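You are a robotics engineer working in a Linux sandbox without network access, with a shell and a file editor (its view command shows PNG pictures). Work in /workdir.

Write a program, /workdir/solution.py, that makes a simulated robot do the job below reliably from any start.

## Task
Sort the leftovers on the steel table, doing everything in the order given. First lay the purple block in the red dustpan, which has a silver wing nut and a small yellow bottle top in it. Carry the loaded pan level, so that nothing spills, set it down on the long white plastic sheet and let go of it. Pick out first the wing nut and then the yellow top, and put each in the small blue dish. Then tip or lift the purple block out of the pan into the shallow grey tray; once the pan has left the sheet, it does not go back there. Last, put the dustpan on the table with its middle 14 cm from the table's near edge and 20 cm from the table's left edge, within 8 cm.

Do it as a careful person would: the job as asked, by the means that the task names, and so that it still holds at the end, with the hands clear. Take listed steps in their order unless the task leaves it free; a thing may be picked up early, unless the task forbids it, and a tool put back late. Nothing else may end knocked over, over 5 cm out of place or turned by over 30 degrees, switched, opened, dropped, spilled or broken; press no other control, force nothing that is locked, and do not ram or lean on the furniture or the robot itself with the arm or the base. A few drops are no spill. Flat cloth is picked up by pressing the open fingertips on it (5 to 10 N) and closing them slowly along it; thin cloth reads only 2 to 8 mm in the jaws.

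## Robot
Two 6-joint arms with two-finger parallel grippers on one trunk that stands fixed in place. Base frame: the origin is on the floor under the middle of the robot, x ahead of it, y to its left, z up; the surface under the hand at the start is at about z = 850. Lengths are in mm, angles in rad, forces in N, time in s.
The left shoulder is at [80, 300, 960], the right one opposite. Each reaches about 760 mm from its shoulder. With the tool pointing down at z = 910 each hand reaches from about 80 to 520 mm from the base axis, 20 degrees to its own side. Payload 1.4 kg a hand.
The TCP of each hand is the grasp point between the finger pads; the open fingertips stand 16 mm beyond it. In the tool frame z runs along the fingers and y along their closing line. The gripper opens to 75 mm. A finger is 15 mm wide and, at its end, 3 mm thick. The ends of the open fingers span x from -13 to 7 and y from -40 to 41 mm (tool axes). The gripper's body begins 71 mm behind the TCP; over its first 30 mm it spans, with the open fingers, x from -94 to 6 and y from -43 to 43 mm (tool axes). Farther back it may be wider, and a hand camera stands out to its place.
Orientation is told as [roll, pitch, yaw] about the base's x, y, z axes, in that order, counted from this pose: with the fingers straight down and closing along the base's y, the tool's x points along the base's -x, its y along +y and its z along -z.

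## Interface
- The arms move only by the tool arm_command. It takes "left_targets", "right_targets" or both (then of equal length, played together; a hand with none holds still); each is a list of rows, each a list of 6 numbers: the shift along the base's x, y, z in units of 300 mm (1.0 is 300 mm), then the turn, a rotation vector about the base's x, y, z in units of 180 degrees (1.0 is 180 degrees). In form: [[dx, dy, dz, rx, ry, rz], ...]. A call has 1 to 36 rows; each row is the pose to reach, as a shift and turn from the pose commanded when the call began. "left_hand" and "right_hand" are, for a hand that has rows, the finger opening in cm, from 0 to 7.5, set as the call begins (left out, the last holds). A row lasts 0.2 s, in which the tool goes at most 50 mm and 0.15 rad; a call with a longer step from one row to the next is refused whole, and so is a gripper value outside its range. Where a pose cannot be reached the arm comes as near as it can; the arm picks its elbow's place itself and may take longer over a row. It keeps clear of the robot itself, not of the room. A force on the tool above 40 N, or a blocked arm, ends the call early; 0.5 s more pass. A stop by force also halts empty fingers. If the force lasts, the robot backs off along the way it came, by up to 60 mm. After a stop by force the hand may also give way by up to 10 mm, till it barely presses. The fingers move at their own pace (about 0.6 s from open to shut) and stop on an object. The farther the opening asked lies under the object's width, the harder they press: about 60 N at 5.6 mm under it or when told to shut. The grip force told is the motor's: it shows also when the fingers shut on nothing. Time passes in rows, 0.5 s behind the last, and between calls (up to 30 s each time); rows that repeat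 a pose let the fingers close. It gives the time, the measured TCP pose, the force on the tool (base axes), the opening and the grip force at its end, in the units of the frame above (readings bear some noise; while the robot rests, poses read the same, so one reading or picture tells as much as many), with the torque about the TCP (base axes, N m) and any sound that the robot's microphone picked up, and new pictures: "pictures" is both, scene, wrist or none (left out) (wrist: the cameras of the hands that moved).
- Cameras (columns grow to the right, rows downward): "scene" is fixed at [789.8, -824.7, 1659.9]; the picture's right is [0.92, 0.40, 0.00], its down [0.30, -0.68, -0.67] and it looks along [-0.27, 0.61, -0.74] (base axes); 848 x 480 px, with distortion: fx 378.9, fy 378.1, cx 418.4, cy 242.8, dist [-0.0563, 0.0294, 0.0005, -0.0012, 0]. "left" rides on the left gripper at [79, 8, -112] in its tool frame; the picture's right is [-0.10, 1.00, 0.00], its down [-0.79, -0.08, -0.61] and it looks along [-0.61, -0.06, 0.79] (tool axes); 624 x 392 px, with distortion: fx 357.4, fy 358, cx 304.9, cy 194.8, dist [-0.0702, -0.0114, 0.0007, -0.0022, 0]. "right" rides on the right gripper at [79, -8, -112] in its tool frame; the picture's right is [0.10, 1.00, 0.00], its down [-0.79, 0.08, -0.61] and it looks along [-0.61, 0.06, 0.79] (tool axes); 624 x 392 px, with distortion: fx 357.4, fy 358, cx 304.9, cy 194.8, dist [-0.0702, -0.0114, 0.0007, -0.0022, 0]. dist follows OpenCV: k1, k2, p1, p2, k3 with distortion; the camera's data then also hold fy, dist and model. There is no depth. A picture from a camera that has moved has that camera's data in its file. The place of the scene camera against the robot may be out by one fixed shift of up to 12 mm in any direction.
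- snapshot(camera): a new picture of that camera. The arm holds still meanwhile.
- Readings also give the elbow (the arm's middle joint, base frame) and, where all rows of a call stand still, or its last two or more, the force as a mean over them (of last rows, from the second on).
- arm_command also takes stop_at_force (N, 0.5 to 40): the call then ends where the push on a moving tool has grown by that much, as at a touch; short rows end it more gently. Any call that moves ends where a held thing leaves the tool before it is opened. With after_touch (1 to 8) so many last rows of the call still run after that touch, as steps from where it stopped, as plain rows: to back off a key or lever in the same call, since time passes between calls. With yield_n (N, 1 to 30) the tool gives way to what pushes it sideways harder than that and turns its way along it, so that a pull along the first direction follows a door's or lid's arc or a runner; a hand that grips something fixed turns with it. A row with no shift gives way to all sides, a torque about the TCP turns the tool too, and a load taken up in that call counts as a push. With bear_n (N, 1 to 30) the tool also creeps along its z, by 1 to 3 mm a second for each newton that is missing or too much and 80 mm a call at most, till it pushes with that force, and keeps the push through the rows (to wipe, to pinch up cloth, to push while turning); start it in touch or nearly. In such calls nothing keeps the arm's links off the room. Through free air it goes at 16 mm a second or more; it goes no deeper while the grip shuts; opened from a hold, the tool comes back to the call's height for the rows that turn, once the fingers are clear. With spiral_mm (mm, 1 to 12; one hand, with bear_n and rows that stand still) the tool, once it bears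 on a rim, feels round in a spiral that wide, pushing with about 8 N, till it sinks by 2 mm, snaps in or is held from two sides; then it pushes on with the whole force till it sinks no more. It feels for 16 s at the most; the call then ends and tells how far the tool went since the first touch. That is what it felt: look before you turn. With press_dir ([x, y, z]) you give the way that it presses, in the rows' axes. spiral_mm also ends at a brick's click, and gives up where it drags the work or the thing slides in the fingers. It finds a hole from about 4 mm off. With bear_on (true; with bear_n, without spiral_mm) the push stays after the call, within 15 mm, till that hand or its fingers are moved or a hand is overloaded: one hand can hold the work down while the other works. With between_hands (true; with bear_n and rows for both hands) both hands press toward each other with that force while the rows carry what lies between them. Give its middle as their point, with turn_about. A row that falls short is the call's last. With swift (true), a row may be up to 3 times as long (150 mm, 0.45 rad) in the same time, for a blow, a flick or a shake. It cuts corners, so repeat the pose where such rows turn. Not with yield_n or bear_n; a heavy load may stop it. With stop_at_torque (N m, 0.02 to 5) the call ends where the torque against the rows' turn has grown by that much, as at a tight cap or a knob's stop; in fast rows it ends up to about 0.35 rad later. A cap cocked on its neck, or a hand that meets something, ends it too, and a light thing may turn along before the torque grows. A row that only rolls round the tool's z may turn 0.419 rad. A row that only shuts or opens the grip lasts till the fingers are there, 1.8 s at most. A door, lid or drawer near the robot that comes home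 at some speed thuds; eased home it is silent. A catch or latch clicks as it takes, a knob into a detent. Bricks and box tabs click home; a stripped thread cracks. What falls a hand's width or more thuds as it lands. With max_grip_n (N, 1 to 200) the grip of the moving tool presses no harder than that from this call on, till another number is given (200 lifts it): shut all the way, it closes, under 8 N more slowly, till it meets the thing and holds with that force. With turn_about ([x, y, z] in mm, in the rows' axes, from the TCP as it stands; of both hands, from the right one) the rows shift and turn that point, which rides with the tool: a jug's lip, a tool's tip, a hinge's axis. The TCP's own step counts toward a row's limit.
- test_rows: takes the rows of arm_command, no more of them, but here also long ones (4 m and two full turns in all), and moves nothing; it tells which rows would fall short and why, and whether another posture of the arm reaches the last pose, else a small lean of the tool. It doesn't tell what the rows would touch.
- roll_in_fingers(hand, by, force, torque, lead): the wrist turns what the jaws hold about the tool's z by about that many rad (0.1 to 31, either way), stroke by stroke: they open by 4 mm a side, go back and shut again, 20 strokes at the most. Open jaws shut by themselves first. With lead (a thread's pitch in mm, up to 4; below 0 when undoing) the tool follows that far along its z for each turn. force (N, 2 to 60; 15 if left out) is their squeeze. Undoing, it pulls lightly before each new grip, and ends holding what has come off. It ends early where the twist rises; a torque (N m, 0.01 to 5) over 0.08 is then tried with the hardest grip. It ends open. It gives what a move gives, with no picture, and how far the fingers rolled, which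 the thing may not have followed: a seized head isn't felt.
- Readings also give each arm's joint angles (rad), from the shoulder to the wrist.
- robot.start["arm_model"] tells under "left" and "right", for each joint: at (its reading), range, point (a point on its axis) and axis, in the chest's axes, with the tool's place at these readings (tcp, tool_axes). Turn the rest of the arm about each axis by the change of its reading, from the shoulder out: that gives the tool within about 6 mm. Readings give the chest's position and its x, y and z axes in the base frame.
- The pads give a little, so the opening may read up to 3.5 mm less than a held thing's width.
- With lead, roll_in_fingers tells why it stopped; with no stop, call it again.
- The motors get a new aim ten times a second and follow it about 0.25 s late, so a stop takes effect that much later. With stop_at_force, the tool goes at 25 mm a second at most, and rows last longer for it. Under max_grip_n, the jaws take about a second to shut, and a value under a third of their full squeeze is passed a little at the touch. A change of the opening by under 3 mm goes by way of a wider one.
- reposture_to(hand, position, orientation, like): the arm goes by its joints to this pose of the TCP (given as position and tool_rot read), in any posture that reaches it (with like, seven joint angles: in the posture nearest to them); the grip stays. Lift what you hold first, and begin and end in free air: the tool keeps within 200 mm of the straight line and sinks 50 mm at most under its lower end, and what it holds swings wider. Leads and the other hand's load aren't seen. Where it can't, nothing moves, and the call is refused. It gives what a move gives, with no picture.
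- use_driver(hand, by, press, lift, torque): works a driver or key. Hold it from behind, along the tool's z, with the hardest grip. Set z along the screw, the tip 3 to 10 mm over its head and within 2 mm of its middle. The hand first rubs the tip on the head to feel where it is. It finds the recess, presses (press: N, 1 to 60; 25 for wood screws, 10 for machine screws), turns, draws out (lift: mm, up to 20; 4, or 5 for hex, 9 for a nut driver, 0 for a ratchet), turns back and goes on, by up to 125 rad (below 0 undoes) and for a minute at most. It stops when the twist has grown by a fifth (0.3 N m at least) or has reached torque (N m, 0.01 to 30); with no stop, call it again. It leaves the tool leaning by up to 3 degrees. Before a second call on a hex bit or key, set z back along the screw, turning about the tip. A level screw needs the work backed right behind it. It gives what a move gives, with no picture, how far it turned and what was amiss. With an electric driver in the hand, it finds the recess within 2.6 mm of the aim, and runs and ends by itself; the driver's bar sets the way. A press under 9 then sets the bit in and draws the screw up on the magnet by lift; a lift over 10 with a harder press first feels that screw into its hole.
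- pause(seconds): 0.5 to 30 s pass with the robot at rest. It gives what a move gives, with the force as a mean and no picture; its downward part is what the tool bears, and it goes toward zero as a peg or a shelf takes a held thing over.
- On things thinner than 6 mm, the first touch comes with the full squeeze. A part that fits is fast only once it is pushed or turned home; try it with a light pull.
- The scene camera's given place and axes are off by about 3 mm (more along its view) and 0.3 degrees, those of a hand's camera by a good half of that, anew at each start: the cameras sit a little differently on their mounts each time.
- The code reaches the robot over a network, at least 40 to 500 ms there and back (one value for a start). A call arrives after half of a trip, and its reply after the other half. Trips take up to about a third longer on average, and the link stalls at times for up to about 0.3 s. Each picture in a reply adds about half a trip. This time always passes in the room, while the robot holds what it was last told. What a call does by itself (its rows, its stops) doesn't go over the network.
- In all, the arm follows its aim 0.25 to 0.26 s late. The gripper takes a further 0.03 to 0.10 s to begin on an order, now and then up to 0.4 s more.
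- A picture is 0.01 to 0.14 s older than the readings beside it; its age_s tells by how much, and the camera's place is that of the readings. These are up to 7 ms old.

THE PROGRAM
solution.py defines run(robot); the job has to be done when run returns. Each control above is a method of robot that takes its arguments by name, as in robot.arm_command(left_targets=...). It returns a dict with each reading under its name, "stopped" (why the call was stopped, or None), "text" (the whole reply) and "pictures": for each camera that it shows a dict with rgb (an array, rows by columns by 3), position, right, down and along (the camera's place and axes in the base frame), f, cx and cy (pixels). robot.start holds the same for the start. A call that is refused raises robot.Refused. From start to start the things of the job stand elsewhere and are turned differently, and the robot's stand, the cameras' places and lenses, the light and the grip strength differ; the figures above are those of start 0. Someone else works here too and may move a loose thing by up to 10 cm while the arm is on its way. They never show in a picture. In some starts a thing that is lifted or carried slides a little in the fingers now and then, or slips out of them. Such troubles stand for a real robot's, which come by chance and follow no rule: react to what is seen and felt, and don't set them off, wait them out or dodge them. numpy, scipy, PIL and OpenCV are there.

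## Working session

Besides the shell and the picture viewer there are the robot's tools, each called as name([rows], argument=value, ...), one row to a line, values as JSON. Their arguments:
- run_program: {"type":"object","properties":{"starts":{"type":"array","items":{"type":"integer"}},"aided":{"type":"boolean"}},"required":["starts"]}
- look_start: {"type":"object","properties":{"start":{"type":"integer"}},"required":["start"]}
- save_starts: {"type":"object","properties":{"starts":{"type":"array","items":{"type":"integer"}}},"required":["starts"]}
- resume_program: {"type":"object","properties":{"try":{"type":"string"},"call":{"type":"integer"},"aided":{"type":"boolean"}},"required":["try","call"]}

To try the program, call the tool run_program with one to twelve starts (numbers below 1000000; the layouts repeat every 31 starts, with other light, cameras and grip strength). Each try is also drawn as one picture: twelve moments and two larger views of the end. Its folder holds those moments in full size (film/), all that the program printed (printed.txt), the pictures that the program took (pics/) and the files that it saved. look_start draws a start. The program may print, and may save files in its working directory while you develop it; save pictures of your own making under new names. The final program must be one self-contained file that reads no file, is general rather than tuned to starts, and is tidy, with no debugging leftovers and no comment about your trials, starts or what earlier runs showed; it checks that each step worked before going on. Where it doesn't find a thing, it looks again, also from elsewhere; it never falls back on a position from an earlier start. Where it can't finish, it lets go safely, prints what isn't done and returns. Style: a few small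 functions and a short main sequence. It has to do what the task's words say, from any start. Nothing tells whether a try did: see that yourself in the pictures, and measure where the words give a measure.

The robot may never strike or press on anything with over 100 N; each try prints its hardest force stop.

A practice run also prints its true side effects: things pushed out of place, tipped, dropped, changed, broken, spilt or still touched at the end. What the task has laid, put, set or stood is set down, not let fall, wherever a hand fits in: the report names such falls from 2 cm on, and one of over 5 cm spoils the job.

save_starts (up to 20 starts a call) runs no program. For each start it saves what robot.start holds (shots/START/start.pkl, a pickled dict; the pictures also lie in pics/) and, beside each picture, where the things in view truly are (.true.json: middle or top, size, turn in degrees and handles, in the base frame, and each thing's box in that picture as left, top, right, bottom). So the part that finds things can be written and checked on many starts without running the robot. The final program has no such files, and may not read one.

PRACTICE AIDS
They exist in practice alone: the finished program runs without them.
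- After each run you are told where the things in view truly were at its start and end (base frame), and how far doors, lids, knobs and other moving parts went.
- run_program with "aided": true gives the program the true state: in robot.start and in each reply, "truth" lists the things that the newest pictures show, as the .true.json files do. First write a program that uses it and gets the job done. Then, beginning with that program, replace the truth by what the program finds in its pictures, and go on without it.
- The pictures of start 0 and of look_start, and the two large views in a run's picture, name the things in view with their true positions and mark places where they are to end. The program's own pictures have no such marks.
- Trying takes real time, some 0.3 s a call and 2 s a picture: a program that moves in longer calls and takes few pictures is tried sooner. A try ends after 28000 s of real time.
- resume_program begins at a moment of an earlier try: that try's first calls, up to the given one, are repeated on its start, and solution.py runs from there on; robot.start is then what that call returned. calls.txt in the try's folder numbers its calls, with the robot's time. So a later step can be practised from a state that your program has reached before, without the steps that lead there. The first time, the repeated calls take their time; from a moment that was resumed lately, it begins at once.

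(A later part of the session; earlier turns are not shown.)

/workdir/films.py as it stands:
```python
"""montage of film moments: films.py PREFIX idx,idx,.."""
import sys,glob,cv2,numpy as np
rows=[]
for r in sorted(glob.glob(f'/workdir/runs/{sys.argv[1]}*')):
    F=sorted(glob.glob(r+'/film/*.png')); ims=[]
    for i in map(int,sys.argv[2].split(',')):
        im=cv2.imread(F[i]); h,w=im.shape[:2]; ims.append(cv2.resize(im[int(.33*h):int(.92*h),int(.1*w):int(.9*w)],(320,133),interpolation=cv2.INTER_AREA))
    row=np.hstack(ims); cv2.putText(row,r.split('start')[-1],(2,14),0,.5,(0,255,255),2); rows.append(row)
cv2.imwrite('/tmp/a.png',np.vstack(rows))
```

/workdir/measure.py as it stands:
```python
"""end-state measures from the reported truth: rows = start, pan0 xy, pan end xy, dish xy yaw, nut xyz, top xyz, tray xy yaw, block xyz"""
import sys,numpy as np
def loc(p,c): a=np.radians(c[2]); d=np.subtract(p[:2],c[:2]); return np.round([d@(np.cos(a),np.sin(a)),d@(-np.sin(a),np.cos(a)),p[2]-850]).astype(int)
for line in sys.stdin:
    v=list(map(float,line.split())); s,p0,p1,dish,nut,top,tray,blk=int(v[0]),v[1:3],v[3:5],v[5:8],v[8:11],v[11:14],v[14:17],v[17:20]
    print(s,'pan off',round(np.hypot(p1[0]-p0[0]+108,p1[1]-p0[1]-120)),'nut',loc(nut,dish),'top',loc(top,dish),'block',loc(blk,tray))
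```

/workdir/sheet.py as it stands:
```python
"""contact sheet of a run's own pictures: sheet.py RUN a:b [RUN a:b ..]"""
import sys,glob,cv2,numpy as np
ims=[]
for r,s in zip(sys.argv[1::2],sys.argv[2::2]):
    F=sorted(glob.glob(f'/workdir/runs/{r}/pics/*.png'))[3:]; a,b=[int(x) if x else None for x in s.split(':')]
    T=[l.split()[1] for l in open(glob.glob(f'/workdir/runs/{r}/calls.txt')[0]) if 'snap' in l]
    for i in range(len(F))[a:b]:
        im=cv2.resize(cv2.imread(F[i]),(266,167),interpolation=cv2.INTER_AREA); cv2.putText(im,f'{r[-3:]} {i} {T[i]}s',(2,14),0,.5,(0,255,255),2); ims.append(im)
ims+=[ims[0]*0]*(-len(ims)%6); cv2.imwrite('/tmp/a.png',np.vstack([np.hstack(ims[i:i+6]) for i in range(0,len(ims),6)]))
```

run_program(starts=[413,414,415,416,417,418,419,420,421,422], aided=false)

```text
start 413: the program ran to its end; ended at 344 s after 175 calls; force stops 0; side effects: none; picture: runs/027_start413/film.png
truly, at the start (base frame, mm): purple acrylic block middle [523.0, 351.0, 856.0], turned 95.0 degrees; dustpan middle [598.0, 150.0, 882.0], turned 180.0 degrees; white acrylic offcut middle [550.0, -85.0, 851.0], turned 90.0 degrees; wing nut middle [560.0, 90.0, 863.0], turned 90.0 degrees; dish for end caps top [400.0, -270.0, 854.0], turned -48.0 degrees; yellow bottle top middle [560.0, 210.0, 859.0], turned 90.0 degrees; tray for cut strokes top [514.0, -500.0, 853.0], turned -9.0 degrees; bare back strip of the steel table top [495.0, -500.0, 850.0], turned 90.0 degrees; silicone end cap middle [406.0, -296.0, 857.0], turned 96.0 degrees; silicone end cap middle [390.0, -278.0, 857.0], turned -6.0 degrees; silicone end cap middle [425.0, -279.0, 857.0], turned 30.0 degrees; silicone end cap middle [409.0, -261.0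, 857.0], turned -31.0 degrees; silicone end cap middle [374.0, -260.0, 857.0], turned -33.0 degrees; silicone end cap middle [393.0, -243.0, 857.0], turned 56.0 degrees; length of soft neon flex middle [686.0, -411.0, 855.0]
truly, at the end (base frame, mm): purple acrylic block middle [516.0, -498.0, 860.0], turned 169.0 degrees; dustpan middle [526.0, 281.0, 882.0], turned -179.0 degrees; white acrylic offcut middle [550.0, -85.0, 851.0], turned 90.0 degrees; wing nut middle [395.0, -260.0, 864.0], turned 42.0 degrees; dish for end caps top [400.0, -270.0, 854.0], turned -48.0 degrees; yellow bottle top middle [409.0, -281.0, 863.0], turned -14.0 degrees; tray for cut strokes top [514.0, -500.0, 853.0], turned -9.0 degrees; bare back strip of the steel table top [495.0, -500.0, 850.0], turned 90.0 degrees; silicone end cap middle [374.0, -260.0, 857.0], turned -33.0 degrees; silicone end cap middle [390.0, -278.0, 857.0], turned -6.0 degrees; silicone end cap middle [406.0, -296.0, 857.0], turned 96.0 degrees; silicone end cap middle [393.0, -243.0, 857.0], turned 56.0 degrees; silicone end cap middle [409.0, -261.0, 857.0], turned -31.0 degrees; silicone end cap middle [425.0, -279.0, 857.0], turned 30.0 degrees; length of soft neon flex middle [686.0, -411.0, 855.0]

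start 414: the program ran to its end; ended at 283 s after 157 calls; force stops 0; side effects: none; picture: runs/027_start414/film.png
truly, at the start (base frame, mm): purple acrylic block middle [583.0, 300.0, 856.0], turned -96.0 degrees; dustpan middle [648.0, 100.0, 882.0], turned 180.0 degrees; white acrylic offcut middle [550.0, -150.0, 851.0], turned 91.0 degrees; wing nut middle [610.0, 40.0, 863.0], turned 90.0 degrees; dish for end caps top [437.0, -360.0, 854.0], turned 9.0 degrees; yellow bottle top middle [610.0, 160.0, 859.0], turned 90.0 degrees; tray for cut strokes top [620.0, -430.0, 853.0], turned -180.0 degrees; bare back strip of the steel table top [545.0, -550.0, 850.0], turned 90.0 degrees; silicone end cap middle [410.0, -351.0, 857.0], turned 114.0 degrees; silicone end cap middle [434.0, -347.0, 857.0], turned 26.0 degrees; silicone end cap middle [458.0, -343.0, 857.0], turned 87.0 degrees; silicone end cap middle [414.0, -377.0, 857.0], turned 25.0 degrees; silicone end cap middle [438.0, -373.0, 857.0], turned 52.0 degrees; silicone end cap middle [462.0, -369.0, 857.0], turned 154.0 degrees; length of soft neon flex middle [736.0, -461.0, 855.0]
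truly, at the end (base frame, mm): purple acrylic block middle [611.0, -432.0, 860.0], turned -179.0 degrees; dustpan middle [575.0, 231.0, 882.0], turned -179.0 degrees; white acrylic offcut middle [550.0, -150.0, 851.0], turned 91.0 degrees; wing nut middle [423.0, -360.0, 864.0], turned 85.0 degrees; dish for end caps top [437.0, -360.0, 854.0], turned 9.0 degrees; yellow bottle top middle [451.0, -357.0, 863.0], turned 29.0 degrees; tray for cut strokes top [620.0, -431.0, 853.0], turned -180.0 degrees; bare back strip of the steel table top [545.0, -550.0, 850.0], turned 90.0 degrees; silicone end cap middle [410.0, -351.0, 857.0], turned 114.0 degrees; silicone end cap middle [434.0, -347.0, 857.0], turned 26.0 degrees; silicone end cap middle [414.0, -377.0, 857.0], turned 25.0 degrees; silicone end cap middle [458.0, -343.0, 857.0], turned 87.0 degrees; silicone end cap middle [438.0, -373.0, 857.0], turned 52.0 degrees; silicone end cap middle [462.0, -369.0, 857.0], turned 154.0 degrees; length of soft neon flex middle [736.0, -461.0, 855.0]

start 415: the program ran to its end; ended at 288 s after 152 calls; force stops 0; side effects: none; picture: runs/027_start415/film.png
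truly, at the start (base frame, mm): purple acrylic block middle [670.0, 301.0, 856.0], turned 2.0 degrees; dustpan middle [648.0, 100.0, 882.0], turned 180.0 degrees; white acrylic offcut middle [600.0, -135.0, 851.0], turned 90.0 degrees; wing nut middle [610.0, 40.0, 863.0], turned 90.0 degrees; dish for end caps top [448.0, -437.0, 854.0], turned 72.0 degrees; yellow bottle top middle [610.0, 160.0, 859.0], turned 90.0 degrees; tray for cut strokes top [620.0, -430.0, 853.0], turned -180.0 degrees; bare back strip of the steel table top [545.0, -550.0, 850.0], turned 90.0 degrees; silicone end cap middle [443.0, -411.0, 857.0], turned 150.0 degrees; silicone end cap middle [467.0, -419.0, 857.0], turned -144.0 degrees; silicone end cap middle [435.0, -434.0, 857.0], turned 89.0 degrees; silicone end cap middle [460.0, -442.0, 857.0], turned 115.0 degrees; silicone end cap middle [428.0, -457.0, 857.0], turned 177.0 degrees; silicone end cap middle [453.0, -465.0, 857.0], turned 88.0 degrees; length of soft neon flex middle [736.0, -461.0, 855.0]
truly, at the end (base frame, mm): purple acrylic block middle [626.0, -449.0, 860.0], turned -13.0 degrees; dustpan middle [565.0, 216.0, 882.0], turned -178.0 degrees; white acrylic offcut middle [600.0, -135.0, 851.0], turned 90.0 degrees; wing nut middle [455.0, -443.0, 862.0], turned -2.0 degrees; dish for end caps top [448.0, -437.0, 854.0], turned 72.0 degrees; yellow bottle top middle [451.0, -428.0, 864.0], turned 63.0 degrees; tray for cut strokes top [620.0, -431.0, 853.0], turned -180.0 degrees; bare back strip of the steel table top [545.0, -550.0, 850.0], turned 90.0 degrees; silicone end cap middle [443.0, -411.0, 857.0], turned 150.0 degrees; silicone end cap middle [435.0, -434.0, 857.0], turned 89.0 degrees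; silicone end cap middle [467.0, -419.0, 857.0], turned -143.0 degrees; silicone end cap middle [462.0, -434.0, 857.0], turned 111.0 degrees; silicone end cap middle [428.0, -457.0, 857.0], turned 177.0 degrees; silicone end cap middle [453.0, -465.0, 857.0], turned 88.0 degrees; length of soft neon flex middle [736.0, -461.0, 855.0]

start 416: the program ran to its end; ended at 294 s after 159 calls; force stops 0; side effects: none; picture: runs/027_start416/film.png
truly, at the start (base frame, mm): purple acrylic block middle [504.0, 324.0, 856.0], turned -15.0 degrees; dustpan middle [598.0, 150.0, 882.0], turned 180.0 degrees; white acrylic offcut middle [550.0, -85.0, 851.0], turned 90.0 degrees; wing nut middle [560.0, 90.0, 863.0], turned 90.0 degrees; dish for end caps top [407.0, -398.0, 854.0], turned -108.0 degrees; yellow bottle top middle [560.0, 210.0, 859.0], turned 90.0 degrees; tray for cut strokes top [570.0, -380.0, 853.0], turned -180.0 degrees; bare back strip of the steel table top [495.0, -500.0, 850.0], turned 90.0 degrees; silicone end cap middle [402.0, -370.0, 857.0], turned -92.0 degrees; silicone end cap middle [427.0, -378.0, 857.0], turned -3.0 degrees; silicone end cap middle [395.0, -393.0, 857.0], turned -65.0 degrees; silicone end cap middle [420.0, -401.0, 857.0], turned -91.0 degrees; silicone end cap middle [388.0, -416.0, 857.0], turned 36.0 degrees; silicone end cap middle [412.0, -424.0, 857.0], turned -30.0 degrees; length of soft neon flex middle [686.0, -411.0, 855.0]
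truly, at the end (base frame, mm): purple acrylic block middle [564.0, -387.0, 860.0], turned -5.0 degrees; dustpan middle [528.0, 270.0, 882.0], turned -180.0 degrees; white acrylic offcut middle [550.0, -85.0, 851.0], turned 90.0 degrees; wing nut middle [404.0, -411.0, 864.0], turned -18.0 degrees; dish for end caps top [407.0, -398.0, 854.0], turned -108.0 degrees; yellow bottle top middle [412.0, -383.0, 863.0], turned 176.0 degrees; tray for cut strokes top [570.0, -383.0, 853.0], turned -180.0 degrees; bare back strip of the steel table top [495.0, -500.0, 850.0], turned 90.0 degrees; silicone end cap middle [402.0, -370.0, 857.0], turned -92.0 degrees; silicone end cap middle [395.0, -393.0, 857.0], turned -65.0 degrees; silicone end cap middle [427.0, -378.0, 857.0], turned -3.0 degrees; silicone end cap middle [388.0, -416.0, 857.0], turned 36.0 degrees; silicone end cap middle [420.0, -401.0, 857.0], turned -91.0 degrees; silicone end cap middle [412.0, -424.0, 857.0], turned -30.0 degrees; length of soft neon flex middle [686.0, -411.0, 855.0]

start 417: the program ran to its end; ended at 302 s after 162 calls; force stops 0; side effects: none; picture: runs/027_start417/film.png
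truly, at the start (base frame, mm): purple acrylic block middle [455.0, 343.0, 856.0], turned -59.0 degrees; dustpan middle [598.0, 150.0, 882.0], turned 180.0 degrees; white acrylic offcut middle [550.0, -85.0, 851.0], turned 90.0 degrees; wing nut middle [560.0, 90.0, 863.0], turned 90.0 degrees; dish for end caps top [403.0, -261.0, 854.0], turned 12.0 degrees; yellow bottle top middle [560.0, 210.0, 859.0], turned 90.0 degrees; tray for cut strokes top [570.0, -380.0, 853.0], turned -180.0 degrees; bare back strip of the steel table top [495.0, -500.0, 850.0], turned 90.0 degrees; silicone end cap middle [381.0, -279.0, 857.0], turned 28.0 degrees; silicone end cap middle [405.0, -274.0, 857.0], turned 55.0 degrees; silicone end cap middle [428.0, -269.0, 857.0], turned 156.0 degrees; silicone end cap middle [376.0, -254.0, 857.0], turned 117.0 degrees; silicone end cap middle [399.0, -248.0, 857.0], turned 29.0 degrees; silicone end cap middle [423.0, -243.0, 857.0], turned 90.0 degrees; length of soft neon flex middle [686.0, -411.0, 855.0]
truly, at the end (base frame, mm): purple acrylic block middle [579.0, -386.0, 860.0], turned 1.0 degrees; dustpan middle [538.0, 274.0, 882.0], turned 180.0 degrees; white acrylic offcut middle [550.0, -85.0, 851.0], turned 90.0 degrees; wing nut middle [391.0, -266.0, 864.0], turned 101.0 degrees; dish for end caps top [403.0, -261.0, 854.0], turned 12.0 degrees; yellow bottle top middle [413.0, -260.0, 859.0], turned 31.0 degrees; tray for cut strokes top [570.0, -380.0, 853.0], turned -180.0 degrees; bare back strip of the steel table top [495.0, -500.0, 850.0], turned 90.0 degrees; silicone end cap middle [381.0, -279.0, 857.0], turned 28.0 degrees; silicone end cap middle [376.0, -254.0, 857.0], turned 117.0 degrees; silicone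 end cap middle [405.0, -274.0, 857.0], turned 55.0 degrees; silicone end cap middle [399.0, -248.0, 857.0], turned 29.0 degrees; silicone end cap middle [428.0, -269.0, 857.0], turned 156.0 degrees; silicone end cap middle [423.0, -243.0, 857.0], turned 90.0 degrees; length of soft neon flex middle [686.0, -411.0, 855.0]

start 418: the program ran to its end; ended at 291 s after 155 calls; force stops 0; side effects: none; picture: runs/027_start418/film.png
truly, at the start (base frame, mm): purple acrylic block middle [480.0, 402.0, 856.0], turned -37.0 degrees; dustpan middle [648.0, 200.0, 882.0], turned 180.0 degrees; white acrylic offcut middle [600.0, -35.0, 851.0], turned 90.0 degrees; wing nut middle [610.0, 140.0, 863.0], turned 90.0 degrees; dish for end caps top [442.0, -273.0, 854.0], turned -144.0 degrees; yellow bottle top middle [610.0, 260.0, 859.0], turned 90.0 degrees; tray for cut strokes top [620.0, -330.0, 853.0], turned -180.0 degrees; bare back strip of the steel table top [545.0, -450.0, 850.0], turned 90.0 degrees; silicone end cap middle [416.0, -276.0, 857.0], turned 0.0 degrees; silicone end cap middle [431.0, -297.0, 857.0], turned -66.0 degrees; silicone end cap middle [435.0, -262.0, 857.0], turned -101.0 degrees; silicone end cap middle [450.0, -283.0, 857.0], turned -127.0 degrees; silicone end cap middle [455.0, -248.0, 857.0], turned -129.0 degrees; silicone end cap middle [470.0, -269.0, 857.0], turned -39.0 degrees; length of soft neon flex middle [736.0, -361.0, 855.0]
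truly, at the end (base frame, mm): purple acrylic block middle [607.0, -338.0, 860.0], turned 0.0 degrees; dustpan middle [576.0, 326.0, 882.0], turned 179.0 degrees; white acrylic offcut middle [600.0, -35.0, 851.0], turned 90.0 degrees; wing nut middle [436.0, -283.0, 866.0], turned -53.0 degrees; dish for end caps top [442.0, -273.0, 854.0], turned -144.0 degrees; yellow bottle top middle [452.0, -266.0, 865.0], turned 96.0 degrees; tray for cut strokes top [621.0, -332.0, 853.0], turned -180.0 degrees; bare back strip of the steel table top [545.0, -450.0, 850.0], turned 90.0 degrees; silicone end cap middle [416.0, -276.0, 857.0], turned 0.0 degrees; silicone end cap middle [430.0, -297.0, 857.0], turned -66.0 degrees; silicone end cap middle [435.0, -261.0, 857.0], turned -102.0 degrees; silicone end cap middle [451.0, -283.0, 857.0], turned -127.0 degrees; silicone end cap middle [455.0, -248.0, 857.0], turned -129.0 degrees; silicone end cap middle [470.0, -269.0, 857.0], turned -39.0 degrees; length of soft neon flex middle [736.0, -361.0, 855.0]

start 419: the program ran to its end; ended at 346 s after 161 calls; force stops 0; side effects: none; picture: runs/027_start419/film.png
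truly, at the start (base frame, mm): purple acrylic block middle [498.0, 394.0, 856.0], turned -6.0 degrees; dustpan middle [648.0, 200.0, 882.0], turned 180.0 degrees; white acrylic offcut middle [600.0, -35.0, 851.0], turned 90.0 degrees; wing nut middle [610.0, 140.0, 863.0], turned 90.0 degrees; dish for end caps top [447.0, -292.0, 854.0], turned -169.0 degrees; yellow bottle top middle [610.0, 260.0, 859.0], turned 90.0 degrees; tray for cut strokes top [620.0, -330.0, 853.0], turned -180.0 degrees; bare back strip of the steel table top [545.0, -450.0, 850.0], turned 90.0 degrees; silicone end cap middle [422.0, -284.0, 857.0], turned -25.0 degrees; silicone end cap middle [427.0, -309.0, 857.0], turned -91.0 degrees; silicone end cap middle [445.0, -279.0, 857.0], turned -126.0 degrees; silicone end cap middle [451.0, -305.0, 857.0], turned -152.0 degrees; silicone end cap middle [469.0, -274.0, 857.0], turned -153.0 degrees; silicone end cap middle [474.0, -300.0, 857.0], turned -64.0 degrees; length of soft neon flex middle [736.0, -361.0, 855.0]
truly, at the end (base frame, mm): purple acrylic block middle [631.0, -335.0, 860.0], turned 0.0 degrees; dustpan middle [578.0, 328.0, 882.0], turned 180.0 degrees; white acrylic offcut middle [600.0, -35.0, 851.0], turned 90.0 degrees; wing nut middle [431.0, -294.0, 864.0], turned 97.0 degrees; dish for end caps top [447.0, -292.0, 854.0], turned -169.0 degrees; yellow bottle top middle [458.0, -292.0, 864.0], turned 25.0 degrees; tray for cut strokes top [620.0, -330.0, 853.0], turned -180.0 degrees; bare back strip of the steel table top [545.0, -450.0, 850.0], turned 90.0 degrees; silicone end cap middle [409.0, -277.0, 857.0], turned 2.0 degrees; silicone end cap middle [427.0, -310.0, 857.0], turned -90.0 degrees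; silicone end cap middle [445.0, -279.0, 857.0], turned -126.0 degrees; silicone end cap middle [450.0, -305.0, 857.0], turned -152.0 degrees; silicone end cap middle [469.0, -274.0, 857.0], turned -153.0 degrees; silicone end cap middle [474.0, -300.0, 857.0], turned -64.0 degrees; length of soft neon flex middle [736.0, -361.0, 855.0]

start 420: the program ran to its end; ended at 299 s after 169 calls; force stops 0; side effects: none; picture: runs/027_start420/film.png
truly, at the start (base frame, mm): purple acrylic block middle [498.0, 402.0, 856.0], turned 126.0 degrees; dustpan middle [548.0, 200.0, 882.0], turned 180.0 degrees; white acrylic offcut middle [500.0, -35.0, 851.0], turned 90.0 degrees; wing nut middle [510.0, 140.0, 863.0], turned 90.0 degrees; dish for end caps top [361.0, -233.0, 854.0], turned -83.0 degrees; yellow bottle top middle [510.0, 260.0, 859.0], turned 90.0 degrees; tray for cut strokes top [446.0, -458.0, 853.0], turned 78.0 degrees; bare back strip of the steel table top [445.0, -450.0, 850.0], turned 90.0 degrees; silicone end cap middle [377.0, -254.0, 857.0], turned -5.0 degrees; silicone end cap middle [351.0, -257.0, 857.0], turned 61.0 degrees; silicone end cap middle [374.0, -230.0, 857.0], turned -66.0 degrees; silicone end cap middle [348.0, -234.0, 857.0], turned -40.0 degrees; silicone end cap middle [371.0, -207.0, 857.0], turned 22.0 degrees; silicone end cap middle [345.0, -210.0, 857.0], turned -68.0 degrees; length of soft neon flex middle [636.0, -361.0, 855.0]; solder reel middle [648.0, -656.0, 866.0], turned -80.0 degrees
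truly, at the end (base frame, mm): purple acrylic block middle [450.0, -466.0, 860.0], turned -178.0 degrees; dustpan middle [469.0, 324.0, 882.0], turned -180.0 degrees; white acrylic offcut middle [500.0, -35.0, 851.0], turned 90.0 degrees; wing nut middle [359.0, -221.0, 864.0], turned 7.0 degrees; dish for end caps top [361.0, -233.0, 854.0], turned -83.0 degrees; yellow bottle top middle [362.0, -244.0, 859.0], turned 116.0 degrees; tray for cut strokes top [446.0, -459.0, 853.0], turned 78.0 degrees; bare back strip of the steel table top [445.0, -450.0, 850.0], turned 90.0 degrees; silicone end cap middle [351.0, -257.0, 857.0], turned 61.0 degrees; silicone end cap middle [348.0, -234.0, 857.0], turned -40.0 degrees; silicone end cap middle [377.0, -254.0, 857.0], turned -5.0 degrees; silicone end cap middle [345.0, -210.0, 857.0], turned -68.0 degrees; silicone end cap middle [374.0, -230.0, 857.0], turned -66.0 degrees; silicone end cap middle [371.0, -207.0, 857.0], turned 22.0 degrees; length of soft neon flex middle [636.0, -361.0, 855.0]

start 421: the program ran to its end; ended at 312 s after 165 calls; force stops 0; side effects: none; picture: runs/027_start421/film.png
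truly, at the start (base frame, mm): purple acrylic block middle [581.0, 358.0, 856.0], turned -121.0 degrees; dustpan middle [648.0, 150.0, 882.0], turned 180.0 degrees; white acrylic offcut middle [600.0, -85.0, 851.0], turned 90.0 degrees; wing nut middle [610.0, 90.0, 863.0], turned 90.0 degrees; dish for end caps top [439.0, -340.0, 854.0], turned 92.0 degrees; yellow bottle top middle [610.0, 210.0, 859.0], turned 90.0 degrees; tray for cut strokes top [611.0, -413.0, 853.0], turned 4.0 degrees; bare back strip of the steel table top [545.0, -500.0, 850.0], turned 90.0 degrees; silicone end cap middle [425.0, -317.0, 857.0], turned 170.0 degrees; silicone end cap middle [426.0, -341.0, 857.0], turned 109.0 degrees; silicone end cap middle [451.0, -317.0, 857.0], turned -124.0 degrees; silicone end cap middle [452.0, -341.0, 857.0], turned 135.0 degrees; silicone end cap middle [427.0, -365.0, 857.0], turned -163.0 degrees; silicone end cap middle [453.0, -365.0, 857.0], turned 108.0 degrees; length of soft neon flex middle [736.0, -411.0, 855.0]
truly, at the end (base frame, mm): purple acrylic block middle [615.0, -416.0, 860.0], turned -175.0 degrees; dustpan middle [578.0, 274.0, 882.0], turned -179.0 degrees; white acrylic offcut middle [600.0, -85.0, 851.0], turned 90.0 degrees; wing nut middle [444.0, -330.0, 864.0], turned 19.0 degrees; dish for end caps top [439.0, -340.0, 854.0], turned 92.0 degrees; yellow bottle top middle [440.0, -359.0, 864.0], turned -52.0 degrees; tray for cut strokes top [611.0, -413.0, 853.0], turned 4.0 degrees; bare back strip of the steel table top [545.0, -500.0, 850.0], turned 90.0 degrees; silicone end cap middle [425.0, -317.0, 857.0], turned 170.0 degrees; silicone end cap middle [426.0, -341.0, 857.0], turned 109.0 degrees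; silicone end cap middle [452.0, -315.0, 857.0], turned -121.0 degrees; silicone end cap middle [452.0, -341.0, 857.0], turned 135.0 degrees; silicone end cap middle [427.0, -366.0, 857.0], turned -163.0 degrees; silicone end cap middle [453.0, -365.0, 857.0], turned 108.0 degrees; length of soft neon flex middle [736.0, -411.0, 855.0]

start 422: the program ran to its end; ended at 304 s after 151 calls; force stops 0; side effects: none; picture: runs/027_start422/film.png
truly, at the start (base frame, mm): purple acrylic block middle [567.0, 345.0, 856.0], turned 104.0 degrees; dustpan middle [648.0, 150.0, 882.0], turned 180.0 degrees; white acrylic offcut middle [600.0, -85.0, 851.0], turned 90.0 degrees; wing nut middle [610.0, 90.0, 863.0], turned 90.0 degrees; dish for end caps top [463.0, -309.0, 854.0], turned -90.0 degrees; yellow bottle top middle [610.0, 210.0, 859.0], turned 90.0 degrees; tray for cut strokes top [620.0, -380.0, 853.0], turned -180.0 degrees; bare back strip of the steel table top [545.0, -500.0, 850.0], turned 90.0 degrees; silicone end cap middle [450.0, -308.0, 857.0], turned -47.0 degrees; silicone end cap middle [450.0, -284.0, 857.0], turned -74.0 degrees; silicone end cap middle [450.0, -332.0, 857.0], turned 55.0 degrees; silicone end cap middle [476.0, -308.0, 857.0], turned -73.0 degrees; silicone end cap middle [476.0, -284.0, 857.0], turned 15.0 degrees; silicone end cap middle [476.0, -332.0, 857.0], turned -12.0 degrees; length of soft neon flex middle [736.0, -411.0, 855.0]
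truly, at the end (base frame, mm): purple acrylic block middle [594.0, -397.0, 860.0], turned 180.0 degrees; dustpan middle [579.0, 275.0, 882.0], turned -179.0 degrees; white acrylic offcut middle [600.0, -85.0, 851.0], turned 90.0 degrees; wing nut middle [472.0, -301.0, 866.0], turned 8.0 degrees; dish for end caps top [463.0, -309.0, 854.0], turned -90.0 degrees; yellow bottle top middle [461.0, -320.0, 859.0], turned 163.0 degrees; tray for cut strokes top [620.0, -381.0, 853.0], turned -180.0 degrees; bare back strip of the steel table top [545.0, -500.0, 850.0], turned 90.0 degrees; silicone end cap middle [450.0, -308.0, 857.0], turned -47.0 degrees; silicone end cap middle [450.0, -284.0, 857.0], turned -74.0 degrees; silicone end cap middle [450.0, -332.0, 857.0], turned 55.0 degrees; silicone end cap middle [477.0, -309.0, 857.0], turned -73.0 degrees; silicone end cap middle [476.0, -283.0, 857.0], turned 13.0 degrees; silicone end cap middle [476.0, -332.0, 857.0], turned -12.0 degrees; length of soft neon flex middle [736.0, -411.0, 855.0]
```

```bash
cd /workdir; cat runs/027*/printed.txt | wc -c; python3 measure.py <<'E'
413 598 150 526 281 400 -270 -48 395 -260 864 409 -281 863 514 -500 -9 516 -498 860
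414 648 100 575 231 437 -360 9 423 -360 864 451 -357 863 620 -431 180 611 -432 860
415 648 100 565 216 448 -437 72 455 -443 862 451 -428 864 620 -431 180 626 -449 860
416 598 150 528 270 407 -398 -108 404 -411 864 412 -383 863 570 -383 180 564 -387 860
417 598 150 538 274 403 -261 12 391 -266 864 413 -260 859 570 -380 180 579 -386 860
418 648 200 576 326 442 -273 -144 436 -283 866 452 -266 865 621 -332 180 607 -338 860
419 648 200 578 328 447 -292 -169 431 -294 864 458 -292 864 620 -330 180 631 -335 860
420 548 200 469 324 361 -233 -83 359 -221 864 362 -244 859 446 -459 78 450 -466 860
421 648 150 578 274 439 -340 92 444 -330 864 440 -359 864 611 -413 4 615 -416 860
422 648 150 579 275 463 -309 -90 472 -301 866 461 -320 859 620 -381 180 594 -397 860
E
for r in runs/027*; do echo -n "${r#runs/027_start} "; ls $r/pics/*.png | sed -E 's/.*_(.).*/\1/' | tail -n +4 | uniq -c | awk '{printf "%s%s ",$1,$2}'; echo; done; python3 films.py 027 5,7,8,9,11
```

```text
0
413 pan off 38 nut [-11   3  14] top [14 -1 13] block [ 2  2 10]
414 pan off 37 nut [-14   2  14] top [14  1 13] block [ 9  1 10]
415 pan off 25 nut [-4 -9 12] top [ 9  0 14] block [-6 18 10]
416 pan off 38 nut [13  1 14] top [-16   0  13] block [ 6  4 10]
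417 pan off 48 nut [-13  -2  14] top [10 -1  9] block [-9  6 10]
418 pan off 36 nut [11  5 16] top [-12   0  15] block [14  6 10]
419 pan off 39 nut [16 -1 14] top [-11   2  14] block [-11   5  10]
420 pan off 29 nut [-12  -1  14] top [11  0  9] block [-6 -5 10]
421 pan off 38 nut [10 -5 14] top [-19   0  14] block [ 4 -3 10]
422 pan off 39 nut [-8  9 16] top [11 -2  9] block [26 16 10]
413 2s 1r 1s 4l 1s 1r 7l 1r 2l 1s 6l 14r 1s 1r 1s 1r 1s 1r 1s 1r 6l 
414 2s 1r 1s 4l 1s 1r 1s 7l 1r 5l 15r 1s 3r 6l 
415 2s 1r 1s 3l 1s 1l 1s 1r 1s 7l 1r 5l 14r 1s 2r 6l 
416 2s 1r 1s 4l 1s 1r 1s 7l 1r 5l 15r 1s 1r 1s 1r 6l 
417 2s 1r 1s 4l 1r 1s 8l 1r 5l 16r 1s 1r 1s 1r 6l 
418 2s 1r 1s 4l 1r 1s 7l 1r 5l 15r 1s 2r 6l 
419 2s 1r 1s 4l 1r 1s 7l 1r 5l 17r 1s 2r 6l 
420 2s 1r 1s 4l 1s 1r 10l 1r 5l 16r 1s 1r 1s 1r 6l 
421 2s 1r 1s 4l 1s 1r 1s 7l 1r 5l 14r 1s 4r 1s 1r 1s 1r 6l 
422 2s 1r 1s 4l 1s 1r 1s 7l 1r 5l 14r 1s 2r 6l 
```

View /tmp/a.png

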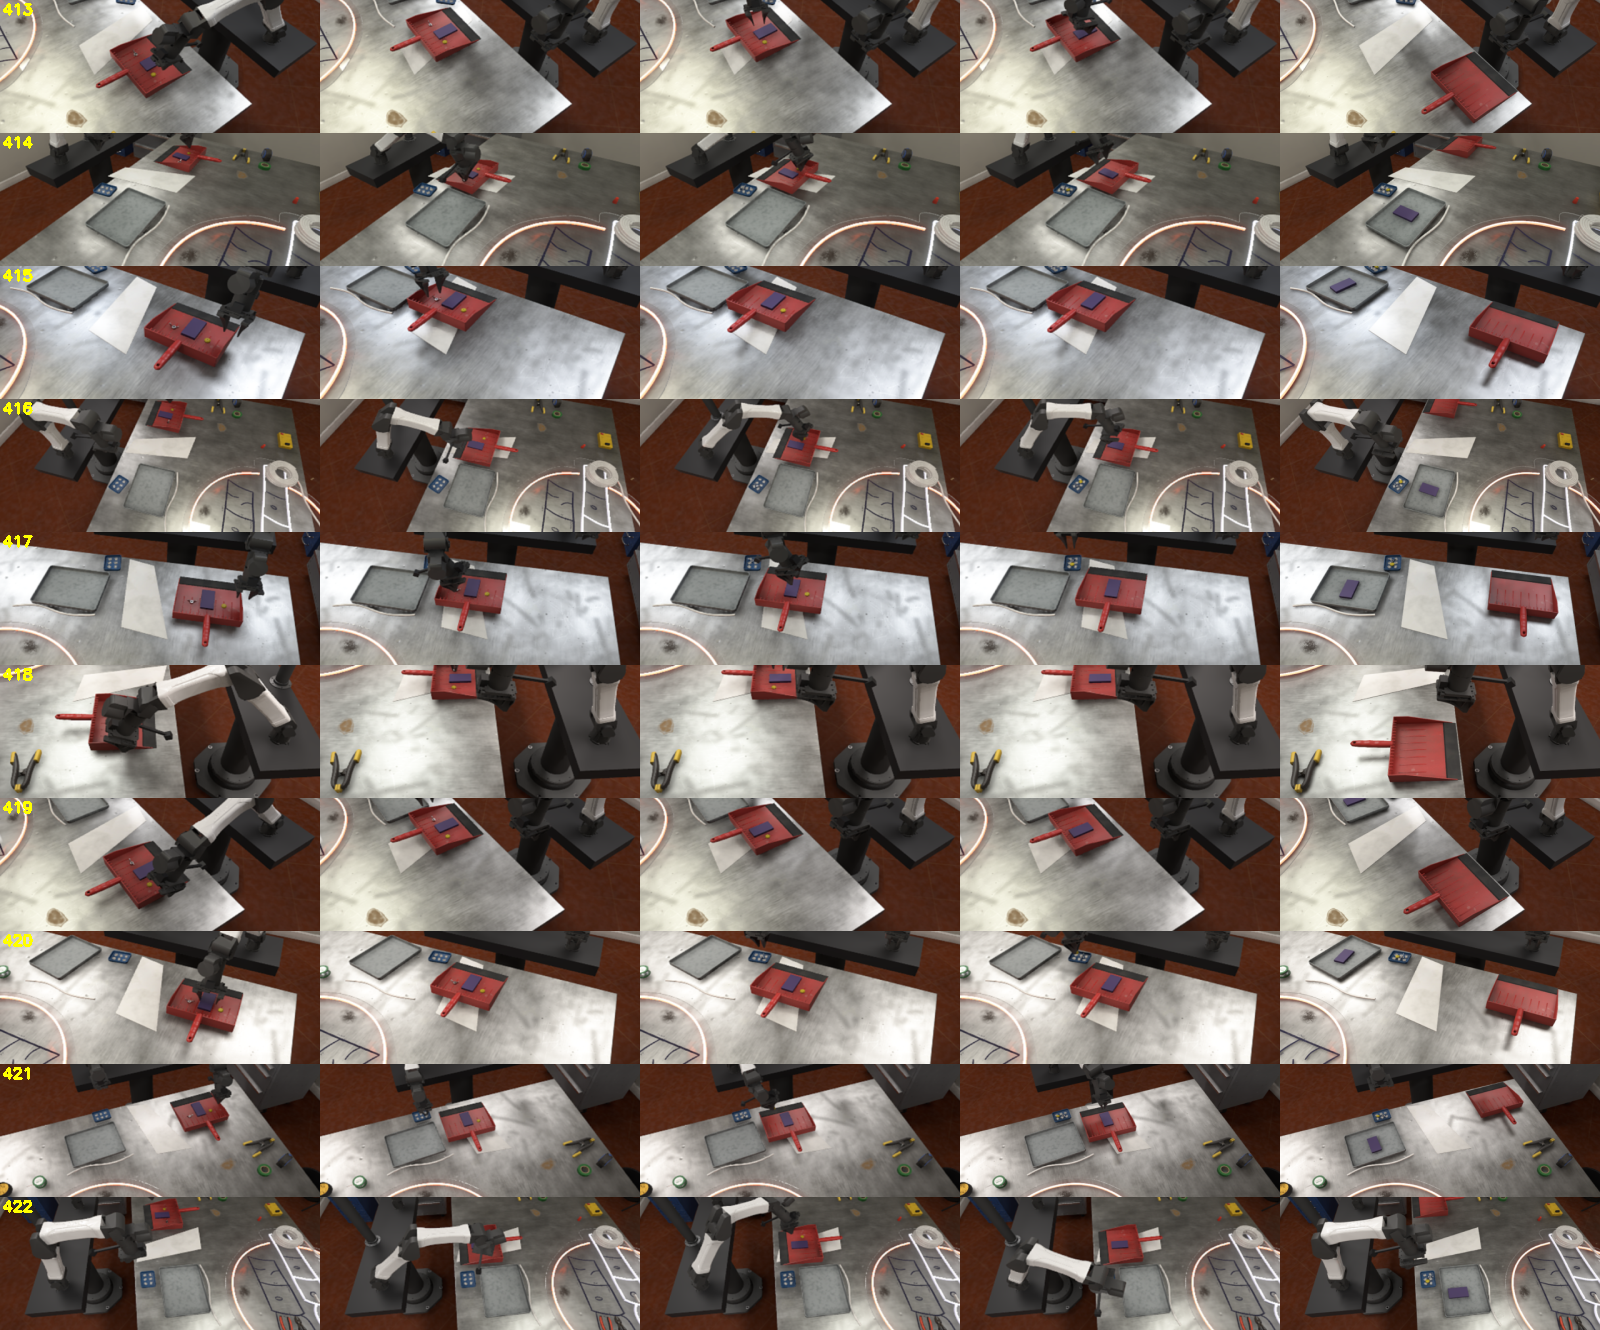

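```bash
cd /workdir && python3 sheet.py 027_start420 10:20 027_start420 26:40 027_start419 23:40 027_start417 27:40; cmp solution.py runs/027_start422/solution.py && echo same; grep -n "open(\|truth\|pickle\|debug" solution.py
```

```text
same
```

View /tmp/a.png

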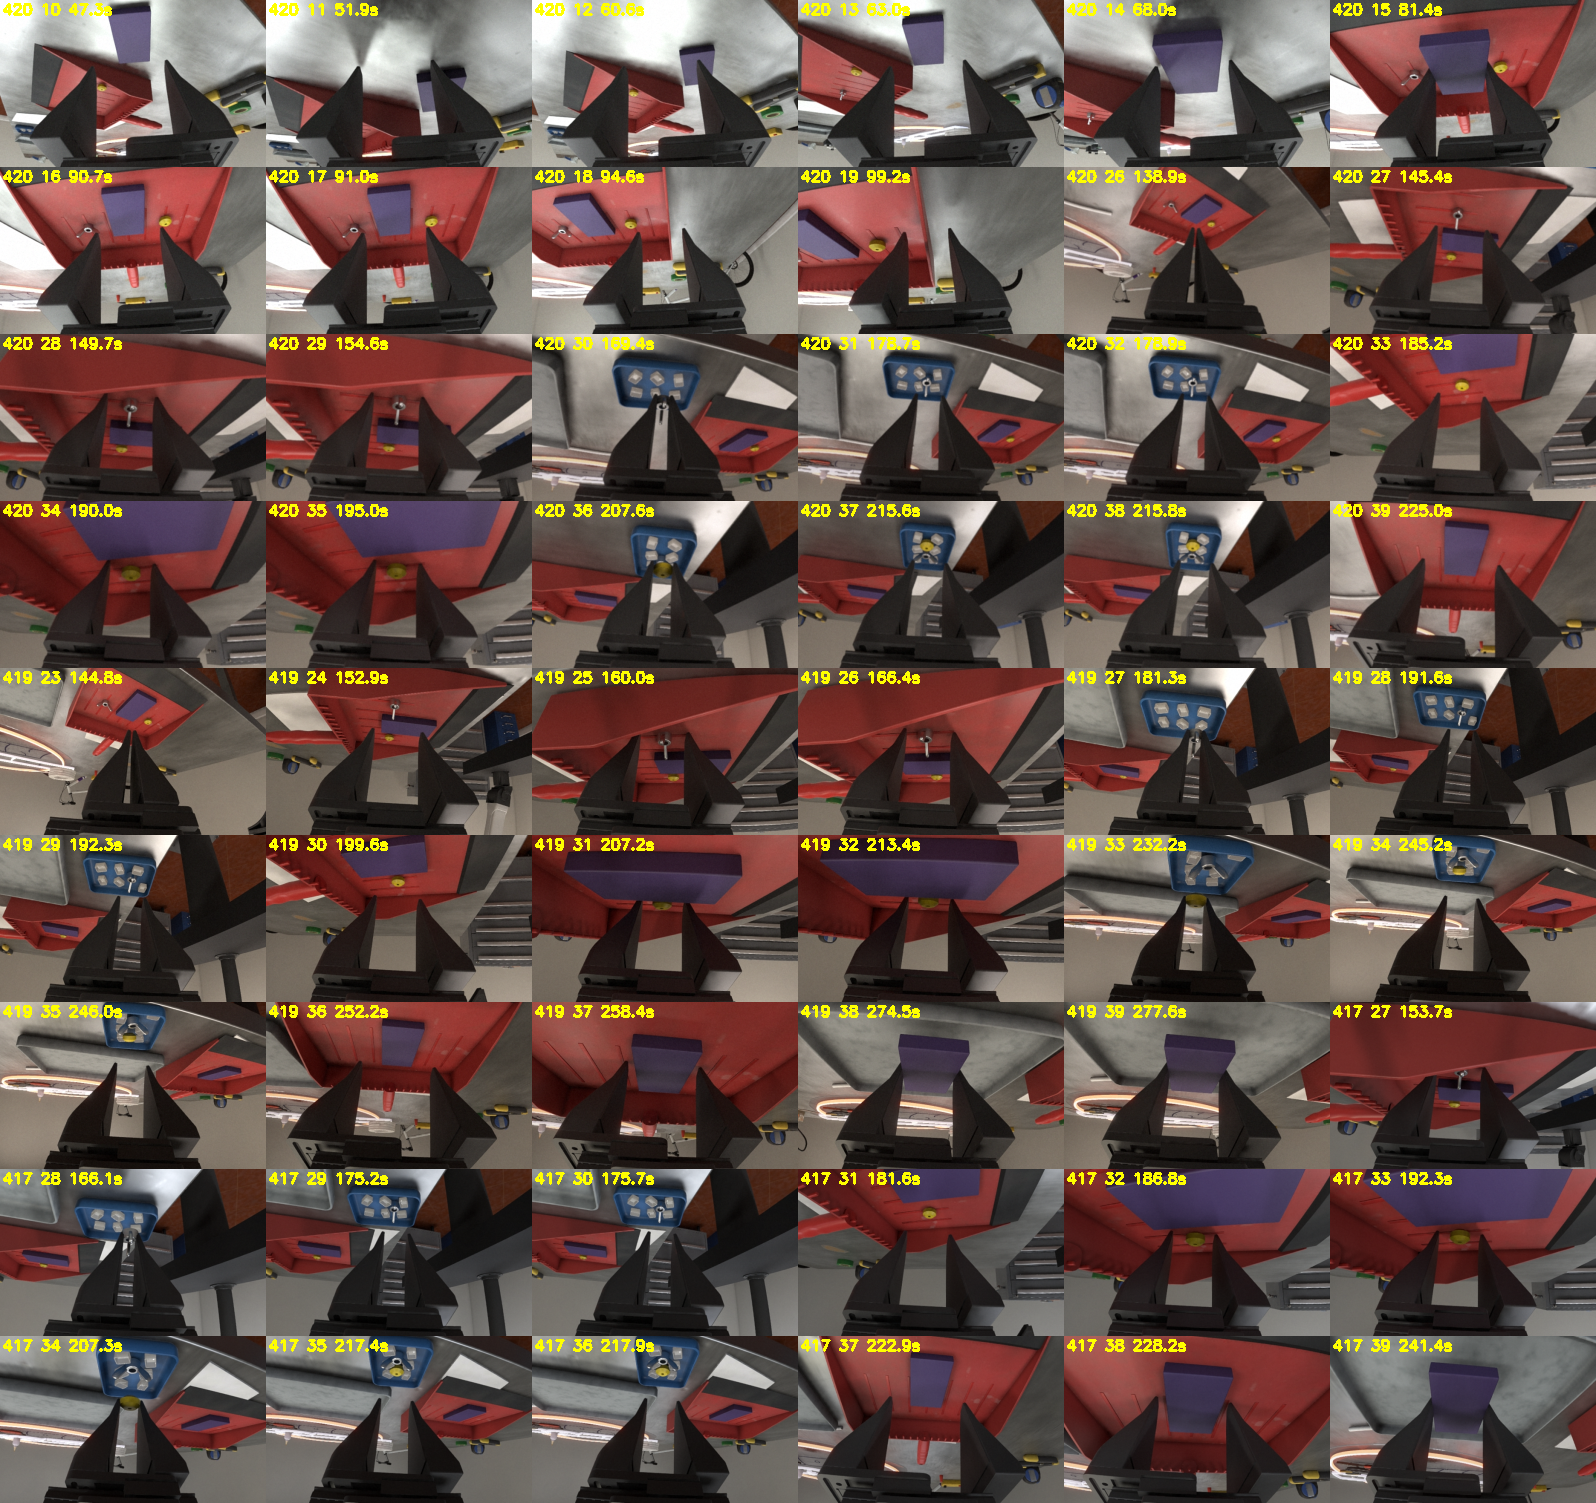

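```bash
cd /workdir && python3 sheet.py 027_start413 15:28 027_start417 10:15; python3 - <<'E'
import numpy as np
print('largest cap push',np.hypot(409-422,-277+284),np.hypot(2,8))
E
```

```text
largest cap push 14.7648230602334 8.246211251235321
```

View /tmp/a.png

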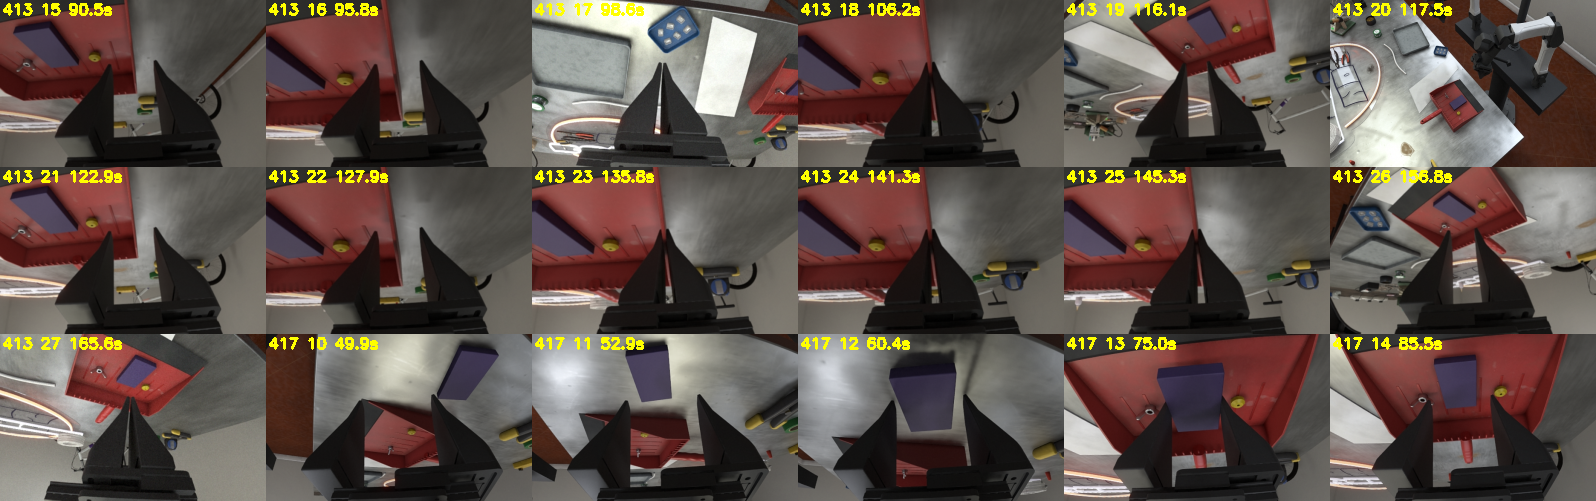

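```bash
cd /workdir && awk '$2>=98 && $2<=117' runs/027_start413/calls.txt | tr '\n' ';'; echo; awk '$2>=145 && $2<=157' runs/027_start413/calls.txt | tr '\n' ';'; echo; cmp solution.py bak/solution_027.py && tail -18 solution.py
```

```text
47 98.2 s arm_command;48 98.6 s snapshot;49 102.5 s arm_command;50 104.3 s arm_command;51 105.9 s arm_command;52 106.2 s snapshot;53 109.9 s arm_command;54 111.1 s arm_command;55 112.7 s arm_command;56 115.8 s arm_command;57 116.1 s snapshot;
73 145.0 s arm_command;74 145.3 s snapshot;75 147.9 s arm_command;76 149.6 s arm_command;77 150.8 s arm_command;78 153.0 s arm_command;79 156.4 s arm_command;80 156.8 s snapshot;


def run(robot):
    cell = Cell(robot)
    steps = [("find the things", lambda: survey(cell)),
             ("lay the block in the pan", lambda: transfer(cell, cell.left, BLOCK, PAN)),
             ("set the pan on the sheet", lambda: pan_to_sheet(cell)),
             ("put the wing nut in the dish", lambda: transfer(cell, cell.right, NUT, DISH)),
             ("put the yellow top in the dish", lambda: transfer(cell, cell.right, TOP, DISH)),
             ("lift the block into the tray", lambda: transfer(cell, cell.right, BLOCK, TRAY)),
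             ("put the pan in its place", lambda: pan_to_corner(cell))]
    try:
        while steps:
            steps[0][1]()
            steps.pop(0)
    except (Unfinished, robot.Refused) as reason:
        print(f"Stopped: {reason}. Not done: {'; '.join(name for name, _ in steps)}.")
        withdraw(cell)
```

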